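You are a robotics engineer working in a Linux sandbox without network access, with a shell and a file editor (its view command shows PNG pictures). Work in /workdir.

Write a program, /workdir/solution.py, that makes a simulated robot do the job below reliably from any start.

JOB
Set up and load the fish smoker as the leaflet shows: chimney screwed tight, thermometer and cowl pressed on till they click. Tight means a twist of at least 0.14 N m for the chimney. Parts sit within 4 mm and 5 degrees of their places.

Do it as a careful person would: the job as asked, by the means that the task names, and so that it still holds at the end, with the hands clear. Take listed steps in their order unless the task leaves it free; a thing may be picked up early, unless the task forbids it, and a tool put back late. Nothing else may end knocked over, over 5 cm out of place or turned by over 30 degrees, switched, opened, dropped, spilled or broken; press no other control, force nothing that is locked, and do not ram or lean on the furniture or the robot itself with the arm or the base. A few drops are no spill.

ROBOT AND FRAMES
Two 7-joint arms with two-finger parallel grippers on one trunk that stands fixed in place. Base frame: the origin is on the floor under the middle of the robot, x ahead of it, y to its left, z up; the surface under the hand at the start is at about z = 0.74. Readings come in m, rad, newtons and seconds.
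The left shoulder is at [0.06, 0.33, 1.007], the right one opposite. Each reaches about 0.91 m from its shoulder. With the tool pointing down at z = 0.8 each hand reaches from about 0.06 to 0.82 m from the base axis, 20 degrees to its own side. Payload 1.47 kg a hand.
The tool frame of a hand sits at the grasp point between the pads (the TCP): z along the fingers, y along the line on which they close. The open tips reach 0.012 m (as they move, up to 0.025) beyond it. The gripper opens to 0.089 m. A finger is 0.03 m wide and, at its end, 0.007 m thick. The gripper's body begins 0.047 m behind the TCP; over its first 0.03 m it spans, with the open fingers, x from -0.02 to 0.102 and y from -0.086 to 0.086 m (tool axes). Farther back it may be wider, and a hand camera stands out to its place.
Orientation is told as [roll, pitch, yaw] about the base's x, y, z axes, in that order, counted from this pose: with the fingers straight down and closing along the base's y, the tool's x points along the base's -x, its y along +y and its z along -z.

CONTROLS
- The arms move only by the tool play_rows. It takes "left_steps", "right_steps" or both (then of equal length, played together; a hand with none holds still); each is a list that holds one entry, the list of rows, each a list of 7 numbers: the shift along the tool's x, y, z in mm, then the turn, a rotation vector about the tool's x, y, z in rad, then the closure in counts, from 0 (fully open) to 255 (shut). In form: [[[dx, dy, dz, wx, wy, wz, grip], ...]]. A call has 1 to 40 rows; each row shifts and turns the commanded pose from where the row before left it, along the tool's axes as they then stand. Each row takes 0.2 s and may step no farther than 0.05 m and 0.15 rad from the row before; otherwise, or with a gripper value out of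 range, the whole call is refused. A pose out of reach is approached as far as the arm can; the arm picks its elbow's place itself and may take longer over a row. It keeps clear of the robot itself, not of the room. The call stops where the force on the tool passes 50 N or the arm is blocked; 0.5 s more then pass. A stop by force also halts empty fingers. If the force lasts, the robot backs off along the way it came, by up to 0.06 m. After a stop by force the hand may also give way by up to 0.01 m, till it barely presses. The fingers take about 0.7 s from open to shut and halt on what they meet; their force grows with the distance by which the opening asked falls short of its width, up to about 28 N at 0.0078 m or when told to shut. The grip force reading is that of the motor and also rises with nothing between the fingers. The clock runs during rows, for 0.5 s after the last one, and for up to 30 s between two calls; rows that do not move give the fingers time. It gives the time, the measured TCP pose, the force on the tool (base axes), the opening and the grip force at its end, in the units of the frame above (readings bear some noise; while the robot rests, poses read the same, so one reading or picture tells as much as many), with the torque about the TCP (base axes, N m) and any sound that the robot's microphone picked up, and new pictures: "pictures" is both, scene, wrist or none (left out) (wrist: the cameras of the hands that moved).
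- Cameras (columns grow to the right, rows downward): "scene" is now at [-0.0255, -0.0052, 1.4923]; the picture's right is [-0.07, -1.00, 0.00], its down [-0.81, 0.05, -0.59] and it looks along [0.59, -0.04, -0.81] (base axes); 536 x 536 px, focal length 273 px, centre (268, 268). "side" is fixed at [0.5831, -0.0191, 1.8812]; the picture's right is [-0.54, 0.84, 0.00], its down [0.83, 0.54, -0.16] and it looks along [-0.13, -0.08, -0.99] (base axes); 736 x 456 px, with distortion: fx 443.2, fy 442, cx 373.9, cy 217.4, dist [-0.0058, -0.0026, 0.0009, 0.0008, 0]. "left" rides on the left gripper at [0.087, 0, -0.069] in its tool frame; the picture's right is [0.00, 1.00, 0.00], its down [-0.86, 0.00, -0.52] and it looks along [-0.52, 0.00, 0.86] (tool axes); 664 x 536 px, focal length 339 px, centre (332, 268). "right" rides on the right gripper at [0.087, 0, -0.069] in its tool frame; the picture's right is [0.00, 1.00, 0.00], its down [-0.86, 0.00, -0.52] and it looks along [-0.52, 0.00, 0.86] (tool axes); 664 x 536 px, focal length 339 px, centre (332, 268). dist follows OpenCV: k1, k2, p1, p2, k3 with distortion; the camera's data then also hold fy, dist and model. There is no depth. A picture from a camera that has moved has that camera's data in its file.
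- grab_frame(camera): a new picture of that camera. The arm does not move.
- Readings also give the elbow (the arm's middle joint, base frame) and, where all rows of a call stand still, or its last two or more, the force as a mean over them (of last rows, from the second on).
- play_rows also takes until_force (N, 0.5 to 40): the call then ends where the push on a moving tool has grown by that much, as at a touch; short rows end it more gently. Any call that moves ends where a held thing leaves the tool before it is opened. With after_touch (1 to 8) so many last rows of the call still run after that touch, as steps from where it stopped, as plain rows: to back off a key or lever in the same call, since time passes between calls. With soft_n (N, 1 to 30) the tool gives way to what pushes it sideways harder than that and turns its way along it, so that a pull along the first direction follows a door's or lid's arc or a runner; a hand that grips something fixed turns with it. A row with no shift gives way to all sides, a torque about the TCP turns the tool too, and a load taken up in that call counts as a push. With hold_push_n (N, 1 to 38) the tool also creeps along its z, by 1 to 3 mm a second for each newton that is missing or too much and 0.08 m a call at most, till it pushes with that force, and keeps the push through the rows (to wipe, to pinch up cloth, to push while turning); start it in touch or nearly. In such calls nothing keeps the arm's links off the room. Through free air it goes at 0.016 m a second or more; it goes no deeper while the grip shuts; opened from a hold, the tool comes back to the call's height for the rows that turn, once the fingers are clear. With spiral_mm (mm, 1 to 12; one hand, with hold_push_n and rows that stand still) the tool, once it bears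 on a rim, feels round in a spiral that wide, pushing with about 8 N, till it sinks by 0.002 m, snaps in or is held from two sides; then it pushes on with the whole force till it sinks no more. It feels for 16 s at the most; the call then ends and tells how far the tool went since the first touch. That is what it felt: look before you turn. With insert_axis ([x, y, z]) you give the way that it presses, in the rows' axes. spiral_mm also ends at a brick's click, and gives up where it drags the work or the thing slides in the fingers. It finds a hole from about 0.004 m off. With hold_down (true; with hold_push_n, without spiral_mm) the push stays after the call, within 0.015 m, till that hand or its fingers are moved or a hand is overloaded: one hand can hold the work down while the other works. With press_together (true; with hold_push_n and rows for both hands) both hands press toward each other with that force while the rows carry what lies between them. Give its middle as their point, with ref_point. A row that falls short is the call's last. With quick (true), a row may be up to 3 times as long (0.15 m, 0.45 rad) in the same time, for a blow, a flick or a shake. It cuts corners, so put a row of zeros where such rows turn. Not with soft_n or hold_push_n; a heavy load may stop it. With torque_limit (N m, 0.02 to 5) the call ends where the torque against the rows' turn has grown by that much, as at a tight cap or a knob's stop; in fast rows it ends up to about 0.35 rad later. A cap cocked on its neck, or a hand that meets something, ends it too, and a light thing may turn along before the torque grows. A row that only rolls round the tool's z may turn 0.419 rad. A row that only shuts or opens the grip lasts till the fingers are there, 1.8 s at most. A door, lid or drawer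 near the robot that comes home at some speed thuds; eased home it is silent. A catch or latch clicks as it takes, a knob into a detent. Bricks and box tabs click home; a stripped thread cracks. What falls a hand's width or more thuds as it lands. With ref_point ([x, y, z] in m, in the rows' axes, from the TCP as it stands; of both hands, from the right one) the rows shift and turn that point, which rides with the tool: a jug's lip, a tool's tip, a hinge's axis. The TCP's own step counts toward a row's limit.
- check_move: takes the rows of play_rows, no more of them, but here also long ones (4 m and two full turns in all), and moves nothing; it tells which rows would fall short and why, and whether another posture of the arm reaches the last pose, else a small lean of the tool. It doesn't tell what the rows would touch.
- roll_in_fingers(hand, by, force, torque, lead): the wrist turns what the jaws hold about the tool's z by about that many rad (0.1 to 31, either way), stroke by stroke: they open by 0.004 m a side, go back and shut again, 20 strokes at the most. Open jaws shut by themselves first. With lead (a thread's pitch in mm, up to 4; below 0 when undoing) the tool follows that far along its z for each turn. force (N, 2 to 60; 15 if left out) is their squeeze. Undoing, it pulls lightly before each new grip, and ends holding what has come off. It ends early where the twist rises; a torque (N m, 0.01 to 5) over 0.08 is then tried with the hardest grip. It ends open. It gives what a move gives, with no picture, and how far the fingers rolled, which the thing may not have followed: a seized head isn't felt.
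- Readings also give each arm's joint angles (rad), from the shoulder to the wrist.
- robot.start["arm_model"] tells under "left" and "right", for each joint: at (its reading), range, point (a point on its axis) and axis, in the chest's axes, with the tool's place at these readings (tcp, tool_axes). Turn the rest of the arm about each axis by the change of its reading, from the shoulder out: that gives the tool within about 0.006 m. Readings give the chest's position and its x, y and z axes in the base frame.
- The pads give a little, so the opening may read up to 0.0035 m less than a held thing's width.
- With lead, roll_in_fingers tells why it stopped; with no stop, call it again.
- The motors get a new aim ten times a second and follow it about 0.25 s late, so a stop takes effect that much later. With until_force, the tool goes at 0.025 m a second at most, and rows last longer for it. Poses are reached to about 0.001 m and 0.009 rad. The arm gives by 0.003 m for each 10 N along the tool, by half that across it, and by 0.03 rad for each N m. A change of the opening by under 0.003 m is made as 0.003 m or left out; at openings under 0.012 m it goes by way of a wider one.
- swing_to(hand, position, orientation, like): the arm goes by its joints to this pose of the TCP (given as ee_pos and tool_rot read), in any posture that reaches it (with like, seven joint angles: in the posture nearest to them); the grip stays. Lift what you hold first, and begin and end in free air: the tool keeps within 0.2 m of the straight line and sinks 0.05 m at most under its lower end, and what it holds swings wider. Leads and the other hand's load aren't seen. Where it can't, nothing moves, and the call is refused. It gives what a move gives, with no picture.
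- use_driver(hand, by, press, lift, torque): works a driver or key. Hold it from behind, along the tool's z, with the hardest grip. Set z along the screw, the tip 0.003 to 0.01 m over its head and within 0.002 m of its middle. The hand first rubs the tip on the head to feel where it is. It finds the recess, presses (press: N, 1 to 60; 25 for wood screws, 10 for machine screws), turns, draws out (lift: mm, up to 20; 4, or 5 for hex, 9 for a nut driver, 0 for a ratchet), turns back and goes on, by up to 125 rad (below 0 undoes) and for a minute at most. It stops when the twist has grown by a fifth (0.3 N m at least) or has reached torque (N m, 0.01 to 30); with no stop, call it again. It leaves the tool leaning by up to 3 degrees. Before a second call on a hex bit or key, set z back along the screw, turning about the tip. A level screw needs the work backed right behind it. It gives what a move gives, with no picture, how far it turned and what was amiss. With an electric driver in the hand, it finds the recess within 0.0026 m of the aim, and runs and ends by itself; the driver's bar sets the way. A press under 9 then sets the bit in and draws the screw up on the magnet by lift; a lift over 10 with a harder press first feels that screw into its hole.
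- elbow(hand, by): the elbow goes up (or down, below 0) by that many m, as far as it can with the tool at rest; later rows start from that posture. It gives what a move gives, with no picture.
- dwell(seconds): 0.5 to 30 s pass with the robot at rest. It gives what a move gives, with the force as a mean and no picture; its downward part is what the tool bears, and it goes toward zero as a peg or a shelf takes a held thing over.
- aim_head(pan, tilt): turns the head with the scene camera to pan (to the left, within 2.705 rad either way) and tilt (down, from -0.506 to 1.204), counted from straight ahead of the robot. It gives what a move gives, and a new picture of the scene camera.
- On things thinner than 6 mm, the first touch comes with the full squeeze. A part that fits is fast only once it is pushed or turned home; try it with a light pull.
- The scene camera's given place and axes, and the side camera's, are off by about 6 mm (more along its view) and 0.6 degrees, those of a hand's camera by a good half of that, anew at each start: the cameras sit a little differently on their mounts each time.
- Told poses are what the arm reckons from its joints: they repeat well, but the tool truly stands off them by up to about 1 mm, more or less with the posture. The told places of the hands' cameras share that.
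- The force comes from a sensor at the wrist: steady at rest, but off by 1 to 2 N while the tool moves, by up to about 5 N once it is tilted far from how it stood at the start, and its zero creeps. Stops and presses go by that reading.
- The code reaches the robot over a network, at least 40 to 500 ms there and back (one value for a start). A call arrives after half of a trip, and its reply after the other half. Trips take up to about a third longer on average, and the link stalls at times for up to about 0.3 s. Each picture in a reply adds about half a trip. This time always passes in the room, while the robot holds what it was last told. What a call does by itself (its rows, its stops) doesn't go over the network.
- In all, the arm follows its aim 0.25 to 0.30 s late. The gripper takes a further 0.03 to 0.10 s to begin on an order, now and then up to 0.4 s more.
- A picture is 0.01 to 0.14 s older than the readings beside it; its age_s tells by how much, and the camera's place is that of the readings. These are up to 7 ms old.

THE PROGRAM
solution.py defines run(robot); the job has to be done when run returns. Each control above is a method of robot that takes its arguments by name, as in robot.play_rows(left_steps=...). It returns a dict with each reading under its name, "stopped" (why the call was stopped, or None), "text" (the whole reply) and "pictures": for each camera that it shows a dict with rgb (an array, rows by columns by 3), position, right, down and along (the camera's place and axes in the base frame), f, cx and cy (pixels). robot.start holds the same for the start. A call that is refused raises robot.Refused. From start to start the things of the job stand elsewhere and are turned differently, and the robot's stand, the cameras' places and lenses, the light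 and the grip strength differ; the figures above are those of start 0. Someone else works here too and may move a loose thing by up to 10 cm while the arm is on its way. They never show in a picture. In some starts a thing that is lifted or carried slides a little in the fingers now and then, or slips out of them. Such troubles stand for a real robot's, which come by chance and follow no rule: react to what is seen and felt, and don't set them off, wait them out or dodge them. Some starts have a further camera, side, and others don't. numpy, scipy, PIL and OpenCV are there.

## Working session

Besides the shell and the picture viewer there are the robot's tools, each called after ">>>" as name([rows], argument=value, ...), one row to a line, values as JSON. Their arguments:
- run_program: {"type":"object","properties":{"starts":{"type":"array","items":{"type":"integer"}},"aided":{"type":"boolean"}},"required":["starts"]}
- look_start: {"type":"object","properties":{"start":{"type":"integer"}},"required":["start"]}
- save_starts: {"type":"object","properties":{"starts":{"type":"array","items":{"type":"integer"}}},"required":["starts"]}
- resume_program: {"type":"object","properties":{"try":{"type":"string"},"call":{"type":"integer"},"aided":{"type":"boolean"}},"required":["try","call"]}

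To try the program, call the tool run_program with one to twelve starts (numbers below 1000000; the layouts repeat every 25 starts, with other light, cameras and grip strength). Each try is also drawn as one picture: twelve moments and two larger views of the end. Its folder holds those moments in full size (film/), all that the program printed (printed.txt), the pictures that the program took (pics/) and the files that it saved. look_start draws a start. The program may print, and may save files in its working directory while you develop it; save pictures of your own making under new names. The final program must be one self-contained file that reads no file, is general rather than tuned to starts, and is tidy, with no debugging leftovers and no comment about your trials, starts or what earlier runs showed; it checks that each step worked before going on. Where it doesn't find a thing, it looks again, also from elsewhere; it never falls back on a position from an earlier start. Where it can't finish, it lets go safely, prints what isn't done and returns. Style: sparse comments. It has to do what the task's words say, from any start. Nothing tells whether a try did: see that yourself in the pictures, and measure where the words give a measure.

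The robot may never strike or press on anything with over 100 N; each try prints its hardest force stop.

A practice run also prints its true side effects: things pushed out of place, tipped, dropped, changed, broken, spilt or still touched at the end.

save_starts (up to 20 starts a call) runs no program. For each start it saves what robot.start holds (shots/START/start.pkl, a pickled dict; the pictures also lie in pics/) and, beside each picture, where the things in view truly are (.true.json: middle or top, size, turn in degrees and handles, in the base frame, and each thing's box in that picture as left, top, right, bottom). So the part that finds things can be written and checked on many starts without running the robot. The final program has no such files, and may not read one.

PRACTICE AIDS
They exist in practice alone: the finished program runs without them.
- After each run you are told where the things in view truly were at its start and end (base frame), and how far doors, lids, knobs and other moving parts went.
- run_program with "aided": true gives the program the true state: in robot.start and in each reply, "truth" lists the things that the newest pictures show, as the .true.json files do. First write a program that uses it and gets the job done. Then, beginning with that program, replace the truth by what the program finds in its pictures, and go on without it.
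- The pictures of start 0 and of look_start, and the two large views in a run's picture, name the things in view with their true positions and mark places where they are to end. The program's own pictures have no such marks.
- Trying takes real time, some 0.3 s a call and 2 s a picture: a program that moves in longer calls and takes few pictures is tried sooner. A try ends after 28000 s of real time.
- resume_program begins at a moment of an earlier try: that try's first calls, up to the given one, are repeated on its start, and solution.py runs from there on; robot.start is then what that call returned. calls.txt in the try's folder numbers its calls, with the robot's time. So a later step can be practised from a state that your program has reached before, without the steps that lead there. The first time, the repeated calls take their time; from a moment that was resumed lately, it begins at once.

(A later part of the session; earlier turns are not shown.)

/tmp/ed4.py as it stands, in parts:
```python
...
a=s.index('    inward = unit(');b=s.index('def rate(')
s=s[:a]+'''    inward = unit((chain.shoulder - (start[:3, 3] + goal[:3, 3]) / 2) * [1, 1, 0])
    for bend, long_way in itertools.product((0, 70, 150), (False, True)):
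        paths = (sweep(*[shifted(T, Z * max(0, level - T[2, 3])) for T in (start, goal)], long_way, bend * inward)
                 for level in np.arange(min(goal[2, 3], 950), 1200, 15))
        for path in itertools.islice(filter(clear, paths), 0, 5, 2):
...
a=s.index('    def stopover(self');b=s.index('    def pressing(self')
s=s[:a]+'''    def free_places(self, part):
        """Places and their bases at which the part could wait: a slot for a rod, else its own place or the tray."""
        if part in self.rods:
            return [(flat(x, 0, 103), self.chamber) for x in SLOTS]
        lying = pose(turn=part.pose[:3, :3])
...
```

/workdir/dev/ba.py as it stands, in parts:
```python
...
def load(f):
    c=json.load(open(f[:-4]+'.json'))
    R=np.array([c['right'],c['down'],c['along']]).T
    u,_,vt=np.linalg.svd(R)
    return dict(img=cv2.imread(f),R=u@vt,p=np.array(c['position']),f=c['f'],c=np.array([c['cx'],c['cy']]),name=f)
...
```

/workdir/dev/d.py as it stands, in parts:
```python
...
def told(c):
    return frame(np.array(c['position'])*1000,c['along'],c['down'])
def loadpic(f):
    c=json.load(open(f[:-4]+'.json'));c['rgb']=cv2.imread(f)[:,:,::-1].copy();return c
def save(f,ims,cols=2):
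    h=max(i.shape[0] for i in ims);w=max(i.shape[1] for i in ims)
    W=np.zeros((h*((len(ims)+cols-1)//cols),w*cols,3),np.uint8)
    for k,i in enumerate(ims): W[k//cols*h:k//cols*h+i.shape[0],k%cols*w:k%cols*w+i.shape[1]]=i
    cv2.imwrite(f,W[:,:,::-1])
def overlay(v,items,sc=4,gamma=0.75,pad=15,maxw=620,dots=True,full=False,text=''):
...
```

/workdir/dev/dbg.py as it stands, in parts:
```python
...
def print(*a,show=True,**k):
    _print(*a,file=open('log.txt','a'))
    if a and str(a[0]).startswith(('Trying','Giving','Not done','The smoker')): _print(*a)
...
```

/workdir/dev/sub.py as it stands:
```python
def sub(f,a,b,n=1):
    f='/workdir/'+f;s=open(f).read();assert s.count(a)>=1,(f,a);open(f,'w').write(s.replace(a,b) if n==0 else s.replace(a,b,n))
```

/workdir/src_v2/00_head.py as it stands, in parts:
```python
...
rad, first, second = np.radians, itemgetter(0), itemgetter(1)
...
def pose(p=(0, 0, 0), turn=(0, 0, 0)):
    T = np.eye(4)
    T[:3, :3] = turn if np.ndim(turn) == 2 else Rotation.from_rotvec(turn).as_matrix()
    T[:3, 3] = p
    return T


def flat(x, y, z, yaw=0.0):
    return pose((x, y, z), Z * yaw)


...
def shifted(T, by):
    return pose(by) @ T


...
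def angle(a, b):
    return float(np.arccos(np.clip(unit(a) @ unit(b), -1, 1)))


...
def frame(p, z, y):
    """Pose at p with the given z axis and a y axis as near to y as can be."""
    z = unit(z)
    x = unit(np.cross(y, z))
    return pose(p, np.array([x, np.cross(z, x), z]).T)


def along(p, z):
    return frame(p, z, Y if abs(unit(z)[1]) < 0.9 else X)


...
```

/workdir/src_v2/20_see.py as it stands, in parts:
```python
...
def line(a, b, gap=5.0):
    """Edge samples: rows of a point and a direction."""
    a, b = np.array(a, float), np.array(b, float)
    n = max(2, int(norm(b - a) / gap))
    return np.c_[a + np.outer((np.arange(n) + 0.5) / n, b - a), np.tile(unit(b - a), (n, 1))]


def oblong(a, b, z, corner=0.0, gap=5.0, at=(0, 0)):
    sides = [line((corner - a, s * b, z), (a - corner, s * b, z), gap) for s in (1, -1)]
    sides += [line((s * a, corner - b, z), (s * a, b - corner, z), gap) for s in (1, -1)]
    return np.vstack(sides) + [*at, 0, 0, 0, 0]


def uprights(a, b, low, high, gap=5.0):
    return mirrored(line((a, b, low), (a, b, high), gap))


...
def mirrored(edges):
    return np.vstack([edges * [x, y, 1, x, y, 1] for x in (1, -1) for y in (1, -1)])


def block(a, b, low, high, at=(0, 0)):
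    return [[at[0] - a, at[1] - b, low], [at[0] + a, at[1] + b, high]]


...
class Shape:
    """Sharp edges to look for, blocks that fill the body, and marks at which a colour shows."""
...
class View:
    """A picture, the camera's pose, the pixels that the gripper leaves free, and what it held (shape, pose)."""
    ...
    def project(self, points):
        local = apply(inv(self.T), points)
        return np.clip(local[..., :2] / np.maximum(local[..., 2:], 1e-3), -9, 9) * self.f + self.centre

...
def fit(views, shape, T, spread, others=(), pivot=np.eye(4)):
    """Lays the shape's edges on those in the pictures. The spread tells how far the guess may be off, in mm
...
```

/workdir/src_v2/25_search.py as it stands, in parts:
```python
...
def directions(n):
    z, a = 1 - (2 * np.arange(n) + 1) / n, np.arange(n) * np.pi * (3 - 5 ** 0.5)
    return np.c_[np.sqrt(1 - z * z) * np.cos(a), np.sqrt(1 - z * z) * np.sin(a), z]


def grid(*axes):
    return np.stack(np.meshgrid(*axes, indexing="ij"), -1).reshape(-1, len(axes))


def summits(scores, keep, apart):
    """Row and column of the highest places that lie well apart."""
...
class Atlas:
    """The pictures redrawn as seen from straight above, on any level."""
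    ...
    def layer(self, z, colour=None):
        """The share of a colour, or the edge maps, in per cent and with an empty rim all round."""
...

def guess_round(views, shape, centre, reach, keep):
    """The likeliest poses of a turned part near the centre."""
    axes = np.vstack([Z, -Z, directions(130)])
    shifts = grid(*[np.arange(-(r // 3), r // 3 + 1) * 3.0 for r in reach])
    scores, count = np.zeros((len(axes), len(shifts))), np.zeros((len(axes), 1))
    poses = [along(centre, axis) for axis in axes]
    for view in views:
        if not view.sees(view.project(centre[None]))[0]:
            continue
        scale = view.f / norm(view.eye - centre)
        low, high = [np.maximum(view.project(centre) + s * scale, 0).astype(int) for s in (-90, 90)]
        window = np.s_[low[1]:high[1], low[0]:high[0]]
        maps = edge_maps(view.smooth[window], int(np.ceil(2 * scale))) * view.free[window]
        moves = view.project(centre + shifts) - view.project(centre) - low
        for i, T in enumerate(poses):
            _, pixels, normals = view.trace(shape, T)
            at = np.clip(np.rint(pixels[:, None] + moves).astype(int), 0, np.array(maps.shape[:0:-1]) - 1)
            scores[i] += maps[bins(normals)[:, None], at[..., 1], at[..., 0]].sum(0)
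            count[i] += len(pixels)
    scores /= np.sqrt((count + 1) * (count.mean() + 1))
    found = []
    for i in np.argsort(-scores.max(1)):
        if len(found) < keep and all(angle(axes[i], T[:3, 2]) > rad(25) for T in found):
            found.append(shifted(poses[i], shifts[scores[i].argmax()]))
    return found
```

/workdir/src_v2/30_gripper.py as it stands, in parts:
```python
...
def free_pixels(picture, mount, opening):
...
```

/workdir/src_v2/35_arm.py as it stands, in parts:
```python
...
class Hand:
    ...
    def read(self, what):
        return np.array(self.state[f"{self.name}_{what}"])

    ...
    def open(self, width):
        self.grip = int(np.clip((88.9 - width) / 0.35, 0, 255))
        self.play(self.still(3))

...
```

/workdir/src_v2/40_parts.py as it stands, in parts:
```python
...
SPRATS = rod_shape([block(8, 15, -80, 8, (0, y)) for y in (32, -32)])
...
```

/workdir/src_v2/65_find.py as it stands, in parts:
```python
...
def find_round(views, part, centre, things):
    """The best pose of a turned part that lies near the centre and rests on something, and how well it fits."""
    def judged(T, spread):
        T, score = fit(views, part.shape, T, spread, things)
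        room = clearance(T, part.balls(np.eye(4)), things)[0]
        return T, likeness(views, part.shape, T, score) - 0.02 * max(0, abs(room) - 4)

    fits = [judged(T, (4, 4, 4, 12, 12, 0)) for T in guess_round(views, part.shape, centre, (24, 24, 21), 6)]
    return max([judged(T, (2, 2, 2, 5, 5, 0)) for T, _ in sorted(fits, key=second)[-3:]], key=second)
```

```bash
cd /workdir && cat > dev/u1.py <<'E'
from world import *
def atlas_of(run,lo,hi):
    "overview pictures between two call numbers"
    ck=pickle.load(open(sorted(glob.glob(f'/workdir/runs/{run}/ck_*'))[0],'rb'));M={'left':ck['hands'][0][0],'right':ck['hands'][1][0]}
    V=[]
    for f in sorted(glob.glob(f'/workdir/runs/{run}/pics/*.png')):
        n,h=os.path.basename(f)[:-4].split('_')
        if lo<=int(n)<=hi and h in M:
            p=loadpic(f);T=told(p)@inv(frame((87,0,-69),(-0.5166,0,0.8562),(-0.8562,0,-0.5166)))
            V.append(View(p,T@M[h],free_pixels(p,M[h],88.9)))
    return V
if __name__=='__main__':
    V=atlas_of('029_start113',300,326);print(len(V));A=Atlas(V)
    ims=[]
    for z in (816,832,848,864):
        L=A.layer(z,black)[0,100:-100,100:-100]/100;p=cv2.GaussianBlur(L,(0,0),1.3)-cv2.GaussianBlur(L,(0,0),4)
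        w=np.s_[200:400,110:210]
        ims.append(cv2.resize(np.dstack([np.clip(np.hstack([L[w],p[w]*2+.3]),0,1)*255]*3).astype(np.uint8),None,fx=1.6,fy=1.6))
        print(z,[(A.places[at].tolist(),round(p[at],2)) for at in summits(p,8,5)])
    c=np.array([[654,223,845.]])
    for v in V:
        u=v.project(c)[0].astype(int);im=v.rgb[max(0,u[1]-80):u[1]+80,max(0,u[0]-80):u[0]+80]
        if im.size: ims.append(cv2.resize(im,None,fx=2,fy=2))
    save('/workdir/pics/a.png',ims,4)
E
python dev/u1.py
```

```text
7
816 [([429.0, -210.0], np.float64(0.45)), ([300.0, -303.0], np.float64(0.44)), ([291.0, 243.0], np.float64(0.44)), ([396.0, -252.0], np.float64(0.39)), ([399.0, 186.0], np.float64(0.39)), ([483.0, 543.0], np.float64(0.38)), ([387.0, -231.0], np.float64(0.38)), ([339.0, 255.0], np.float64(0.38))]
832 [([324.0, -288.0], np.float64(0.47)), ([309.0, 228.0], np.float64(0.44)), ([450.0, -198.0], np.float64(0.42)), ([498.0, 510.0], np.float64(0.41)), ([690.0, 162.0], np.float64(0.41)), ([324.0, 231.0], np.float64(0.4)), ([420.0, 174.0], np.float64(0.39)), ([357.0, 240.0], np.float64(0.38))]
848 [([690.0, 192.0], np.float64(0.51)), ([693.0, 150.0], np.float64(0.5)), ([342.0, -273.0], np.float64(0.48)), ([330.0, 216.0], np.float64(0.43)), ([471.0, -183.0], np.float64(0.39)), ([372.0, 225.0], np.float64(0.37)), ([579.0, 558.0], np.float64(0.35)), ([435.0, -225.0], np.float64(0.35))]
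864 [([693.0, 141.0], np.float64(0.53)), ([363.0, -261.0], np.float64(0.5)), ([357.0, 204.0], np.float64(0.43)), ([693.0, 183.0], np.float64(0.38)), ([489.0, -168.0], np.float64(0.37)), ([684.0, -39.0], np.float64(0.35)), ([684.0, -9.0], np.float64(0.35)), ([396.0, 216.0], np.float64(0.35))]
```

View /workdir/pics/a.png

```text
read_image /workdir/pics/a.png failed: ret.returncode=1, ret.stderr=b'convert: the picture is 5064x960 pixels; each side may be at most 4096\n'
```

```bash
cd /workdir && sed -i 's/w=np.s_\[200:400,110:210\]/w=np.s_[230:400,120:210]/; s/im=v.rgb\[max(0,u\[1\]-80):u\[1\]+80,max(0,u\[0\]-80):u\[0\]+80\]/im=v.rgb[max(0,u[1]-80):max(0,u[1]+80),max(0,u[0]-80):max(0,u[0]+80)]/; s/atlas_of(.029_start113.,300,326)/atlas_of("029_start113",303,326)/' dev/u1.py && python dev/u1.py >/dev/null; ls runs/029_start113/pics | grep -E '^3[0-3].*png'
```

```text
302_left.png
309_left.png
312_left.png
317_left.png
319_left.png
324_left.png
326_left.png
330_left.png
```

View /workdir/pics/a.png

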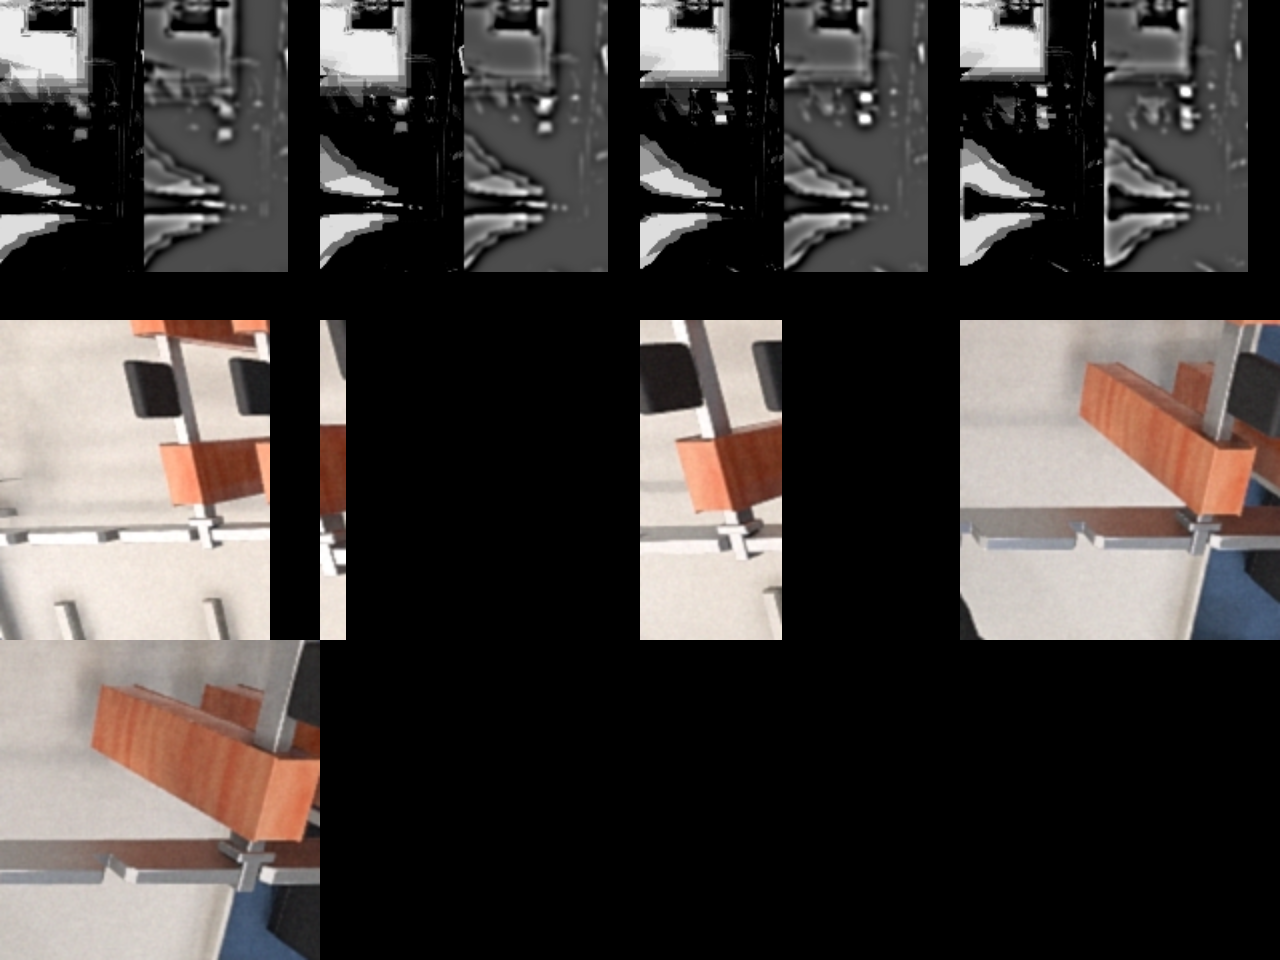

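```bash
cd /workdir && python - <<'E'
import glob,json,os
L=sorted((int(os.path.basename(f).split('_')[0]),os.path.basename(f),json.load(open(f))['position']) for f in glob.glob('runs/029_start113/pics/*_[lr]*.json'))
print([(n,f.split('_')[1][0],round(p[2],2)) for n,f,p in L if p[2]>1.15])
E
```

```text
[(11, 'l', 1.25), (16, 'l', 1.25), (19, 'l', 1.15), (27, 'r', 1.25), (32, 'r', 1.25), (344, 'l', 1.25), (348, 'l', 1.25), (351, 'l', 1.15), (357, 'r', 1.25), (361, 'r', 1.25), (415, 'l', 1.27), (419, 'l', 1.27), (422, 'l', 1.17), (428, 'r', 1.27), (433, 'r', 1.27), (436, 'r', 1.17), (483, 'l', 1.23), (486, 'l', 1.23), (495, 'r', 1.23), (498, 'r', 1.23), (551, 'l', 1.25), (555, 'l', 1.26), (558, 'l', 1.15), (564, 'r', 1.25), (568, 'r', 1.25), (621, 'l', 1.27), (625, 'l', 1.27), (628, 'l', 1.17), (633, 'r', 1.27), (639, 'r', 1.27), (642, 'r', 1.17), (689, 'l', 1.23), (692, 'l', 1.23), (701, 'r', 1.23), (704, 'r', 1.23), (753, 'l', 1.26), (757, 'l', 1.25), (766, 'r', 1.25), (770, 'r', 1.25), (773, 'r', 1.15), (826, 'l', 1.27), (830, 'l', 1.28), (833, 'l', 1.17), (838, 'r', 1.27), (843, 'r', 1.27), (846, 'r', 1.17), (895, 'l', 1.23), (898, 'l', 1.23), (907, 'r', 1.23), (910, 'r', 1.23), (960, 'l', 1.25), (965, 'l', 1.25), (968, 'l', 1.15), (974, 'r', 1.25), (978, 'r', 1.25), (1033, 'l', 1.27), (1037, 'l', 1.27), (1040, 'l', 1.17), (1045, 'r', 1.27), (1050, 'r', 1.27), (1053, 'r', 1.17), (1104, 'l', 1.23), (1107, 'l', 1.23), (1116, 'r', 1.23), (1120, 'r', 1.23), (1175, 'l', 1.25), (1179, 'l', 1.25), (1182, 'l', 1.15), (1188, 'r', 1.25), (1192, 'r', 1.25), (1195, 'r', 1.15), (1247, 'l', 1.28), (1251, 'l', 1.28), (1254, 'l', 1.17), (1259, 'r', 1.27), (1264, 'r', 1.27), (1267, 'r', 1.17), (1315, 'l', 1.23), (1318, 'l', 1.23), (1326, 'r', 1.23), (1329, 'r', 1.23)]
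```

```bash
cd /workdir && sed -i 's/"029_start113",303,326/"029_start113",344,365/' dev/u1.py && python dev/u1.py
```

```text
6
816 [([231.0, 558.0], np.float64(0.5)), ([195.0, 249.0], np.float64(0.41)), ([231.0, -720.0], np.float64(0.4)), ([207.0, -387.0], np.float64(0.33)), ([675.0, 243.0], np.float64(0.33)), ([234.0, -453.0], np.float64(0.32)), ([201.0, -324.0], np.float64(0.31)), ([237.0, -438.0], np.float64(0.3))]
832 [([207.0, 237.0], np.float64(0.42)), ([243.0, 546.0], np.float64(0.39)), ([246.0, -711.0], np.float64(0.38)), ([669.0, 234.0], np.float64(0.37)), ([246.0, -510.0], np.float64(0.34)), ([246.0, -429.0], np.float64(0.33)), ([216.0, -315.0], np.float64(0.31)), ([243.0, 468.0], np.float64(0.31))]
848 [([693.0, 150.0], np.float64(0.51)), ([258.0, -702.0], np.float64(0.44)), ([252.0, 537.0], np.float64(0.43)), ([222.0, 228.0], np.float64(0.42)), ([294.0, -720.0], np.float64(0.42)), ([291.0, 558.0], np.float64(0.41)), ([663.0, 225.0], np.float64(0.41)), ([687.0, 192.0], np.float64(0.4))]
864 [([264.0, 525.0], np.float64(0.46)), ([312.0, -720.0], np.float64(0.43)), ([312.0, 558.0], np.float64(0.43)), ([234.0, 216.0], np.float64(0.41)), ([267.0, -507.0], np.float64(0.34)), ([300.0, -705.0], np.float64(0.34)), ([273.0, -693.0], np.float64(0.33)), ([267.0, -408.0], np.float64(0.33))]
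```

View /workdir/pics/a.png

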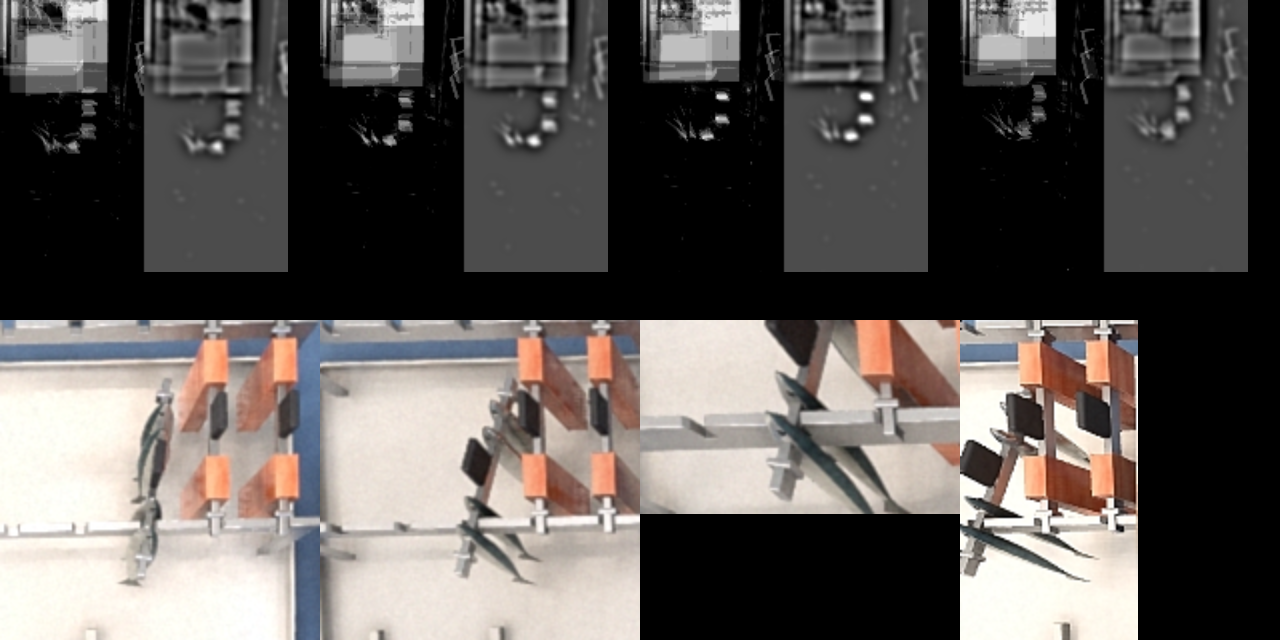

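```bash
cd /workdir && cat > /tmp/ed7.py <<'E'
exec(open('/workdir/dev/sub.py').read())
sub('src/25_search.py','''def guess_round(views, shape, centre, reach, keep):
    """The likeliest poses of a turned part near the centre."""
    axes = np.vstack([Z, -Z, directions(130)])
    shifts = grid(*[np.arange(-(r // 3), r // 3 + 1) * 3.0 for r in reach])
    scores, count = np.zeros((len(axes), len(shifts))), np.zeros((len(axes), 1))
    poses = [along(centre, axis) for axis in axes]
''','''def guess_shifts(views, shape, poses, centre, reach):
    """Shifts each pose to where it best suits the edges round the centre; gives them with the likeliest first."""
    shifts = grid(*[np.arange(-(r // 3), r // 3 + 1) * 3.0 for r in reach])
    scores, count = np.zeros((len(poses), len(shifts))), np.zeros((len(poses), 1))
''')
sub('src/25_search.py','''    found = []
    for i in np.argsort(-scores.max(1)):
        if len(found) < keep and all(angle(axes[i], T[:3, 2]) > rad(25) for T in found):
            found.append(shifted(poses[i], shifts[scores[i].argmax()]))
    return found
''','''    return [shifted(poses[i], shifts[scores[i].argmax()]) for i in np.argsort(-scores.max(1))]
''')
sub('src/65_find.py','''    fits = [judged(T, (4, 4, 4, 12, 12, 0)) for T in guess_round(views, part.shape, centre, (24, 24, 21), 6)]
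''','''    poses, guesses = [along(centre, axis) for axis in (Z, -Z, *directions(130))], []
    for T in guess_shifts(views, part.shape, poses, centre, (24, 24, 21)):
        if len(guesses) < 6 and all(angle(T[:3, 2], U[:3, 2]) > rad(25) for U in guesses):
            guesses.append(T)
    fits = [judged(T, (4, 4, 4, 12, 12, 0)) for T in guesses]
''')
E
python /tmp/ed7.py && cat > dev/u2.py <<'E'
from u1 import *
TAB=Shape([oblong(2.85,10.4,24.6,1,2),uprights(2.85,10.4,6,22,3),mirrored(line((2.2,1,3.7),(2.2,19,3.7),3)),mirrored(line((2.2,1,-3.8),(2.2,19,-3.8),3))],[block(2.3,67,-3.9,3.8),block(2.9,10.6,0,24.8)])
def hunt(V,shape,c,others,reach=9,keep=16,S=TAB):
    t0=time.time()
    poses=[along(c,a)@flat(0,0,-14,s) for a in directions(130) if a[2]>-0.3 for s in rad(range(0,180,18))]
    G=guess_shifts(V,S,poses,c,(reach,)*3);t1=time.time()
    P=pose(14*Z)
    F=[fit(V,shape,T,(3,3,3,10,10,10),others,P) for T in G[:keep]]
    order=np.argsort([-f[1] for f in F])
    F2=[fit(V,shape,F[i][0],(2,2,2,5,5,5),others,P) for i in order[:3]]
    T,s=max(F2,key=second)
    print(len(poses),round(t1-t0,1),round(time.time()-t1,1),order[:4],[round(F[i][1],2) for i in order[:5]],'->',T[:3,3],T[:3,2],T[:3,1],round(s,2))
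    return T,s
if __name__=='__main__':
    F=fits(29,113);ims=[]
    V=atlas_of("029_start113",344,365);o=F[68]['others']
    for S in (TAB,SPRATS):
      for c in ((663,225,848),(669,234,832)):
        T,s=hunt(V,SPRATS,np.array(c,float),o,S=S)
    ims+=[overlay(v,[(SPRATS,T)],maxw=400) for v in V[:3]]
    for k in (68,70,81,63):
        for S in (TAB,SPRATS): T,s=hunt(F[k]['views'],SPRATS,np.array((663,225,848.)),o,S=S)
        if k<80: ims+=[overlay(v,[(SPRATS,T)],maxw=400) for v in F[k]['views'][:3]]
    save('/workdir/pics/a.png',ims,3)
E
python dev/u2.py
```

```text
840 1.8 2.1 [ 5 15  1  0] [0.4, 0.39, 0.38, 0.37, 0.37] -> [664.26 228.33 823.89] [0.24 0.08 0.97] [-0.96  0.18  0.23] 0.41
840 1.8 2.3 [ 0  4  6 15] [0.43, 0.39, 0.38, 0.37, 0.36] -> [663.44 228.32 824.24] [0.22 0.08 0.97] [-0.96  0.2   0.2 ] 0.43
840 3.6 2.1 [ 3 12  2 13] [0.49, 0.39, 0.38, 0.36, 0.34] -> [670.14 212.68 854.61] [ 0.41  0.91 -0.02] [-0.03 -0.01 -1.  ] 0.53
840 3.7 2.4 [8 7 1 5] [0.41, 0.39, 0.38, 0.38, 0.36] -> [677.42 216.85 840.62] [-0.77  0.61  0.19] [-0.29 -0.07 -0.95] 0.37
840 2.5 3.5 [1 0 6 9] [0.43, 0.43, 0.42, 0.39, 0.36] -> [660.51 223.09 830.71] [0.22 0.03 0.97] [-0.97  0.14  0.22] 0.43
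840 4.0 2.9 [13  2 14  6] [0.29, 0.27, 0.24, 0.23, 0.23] -> [668.73 220.97 832.22] [-0.16  0.13  0.98] [-0.98  0.04 -0.17] 0.29
840 1.9 3.2 [1 0 6 2] [0.43, 0.43, 0.36, 0.29, 0.27] -> [660.21 223.42 830.67] [0.23 0.02 0.97] [-0.96  0.15  0.22] 0.44
840 4.1 3.2 [1 0 7 3] [0.27, 0.26, 0.24, 0.23, 0.23] -> [669.32 220.62 830.79] [-0.18  0.12  0.98] [-0.98  0.06 -0.19] 0.29
840 1.9 4.1 [ 0 12 11  4] [0.43, 0.35, 0.33, 0.32, 0.3] -> [660.2  223.32 830.3 ] [0.22 0.01 0.98] [-0.97  0.14  0.22] 0.43
840 4.2 2.8 [ 2 15  9  3] [0.29, 0.28, 0.24, 0.23, 0.22] -> [669.47 220.11 830.24] [-0.19  0.16  0.97] [-0.98  0.06 -0.2 ] 0.3
840 0.7 1.3 [ 9 11  1  6] [0.4, 0.39, 0.37, 0.36, 0.35] -> [659.58 222.52 830.02] [0.23 0.05 0.97] [-0.97  0.14  0.22] 0.44
840 1.0 1.3 [ 4 15  0  5] [0.4, 0.39, 0.39, 0.36, 0.35] -> [651.04 222.75 858.13] [ 0.88 -0.35 -0.31] [ 0.34  0.94 -0.09] 0.38
```

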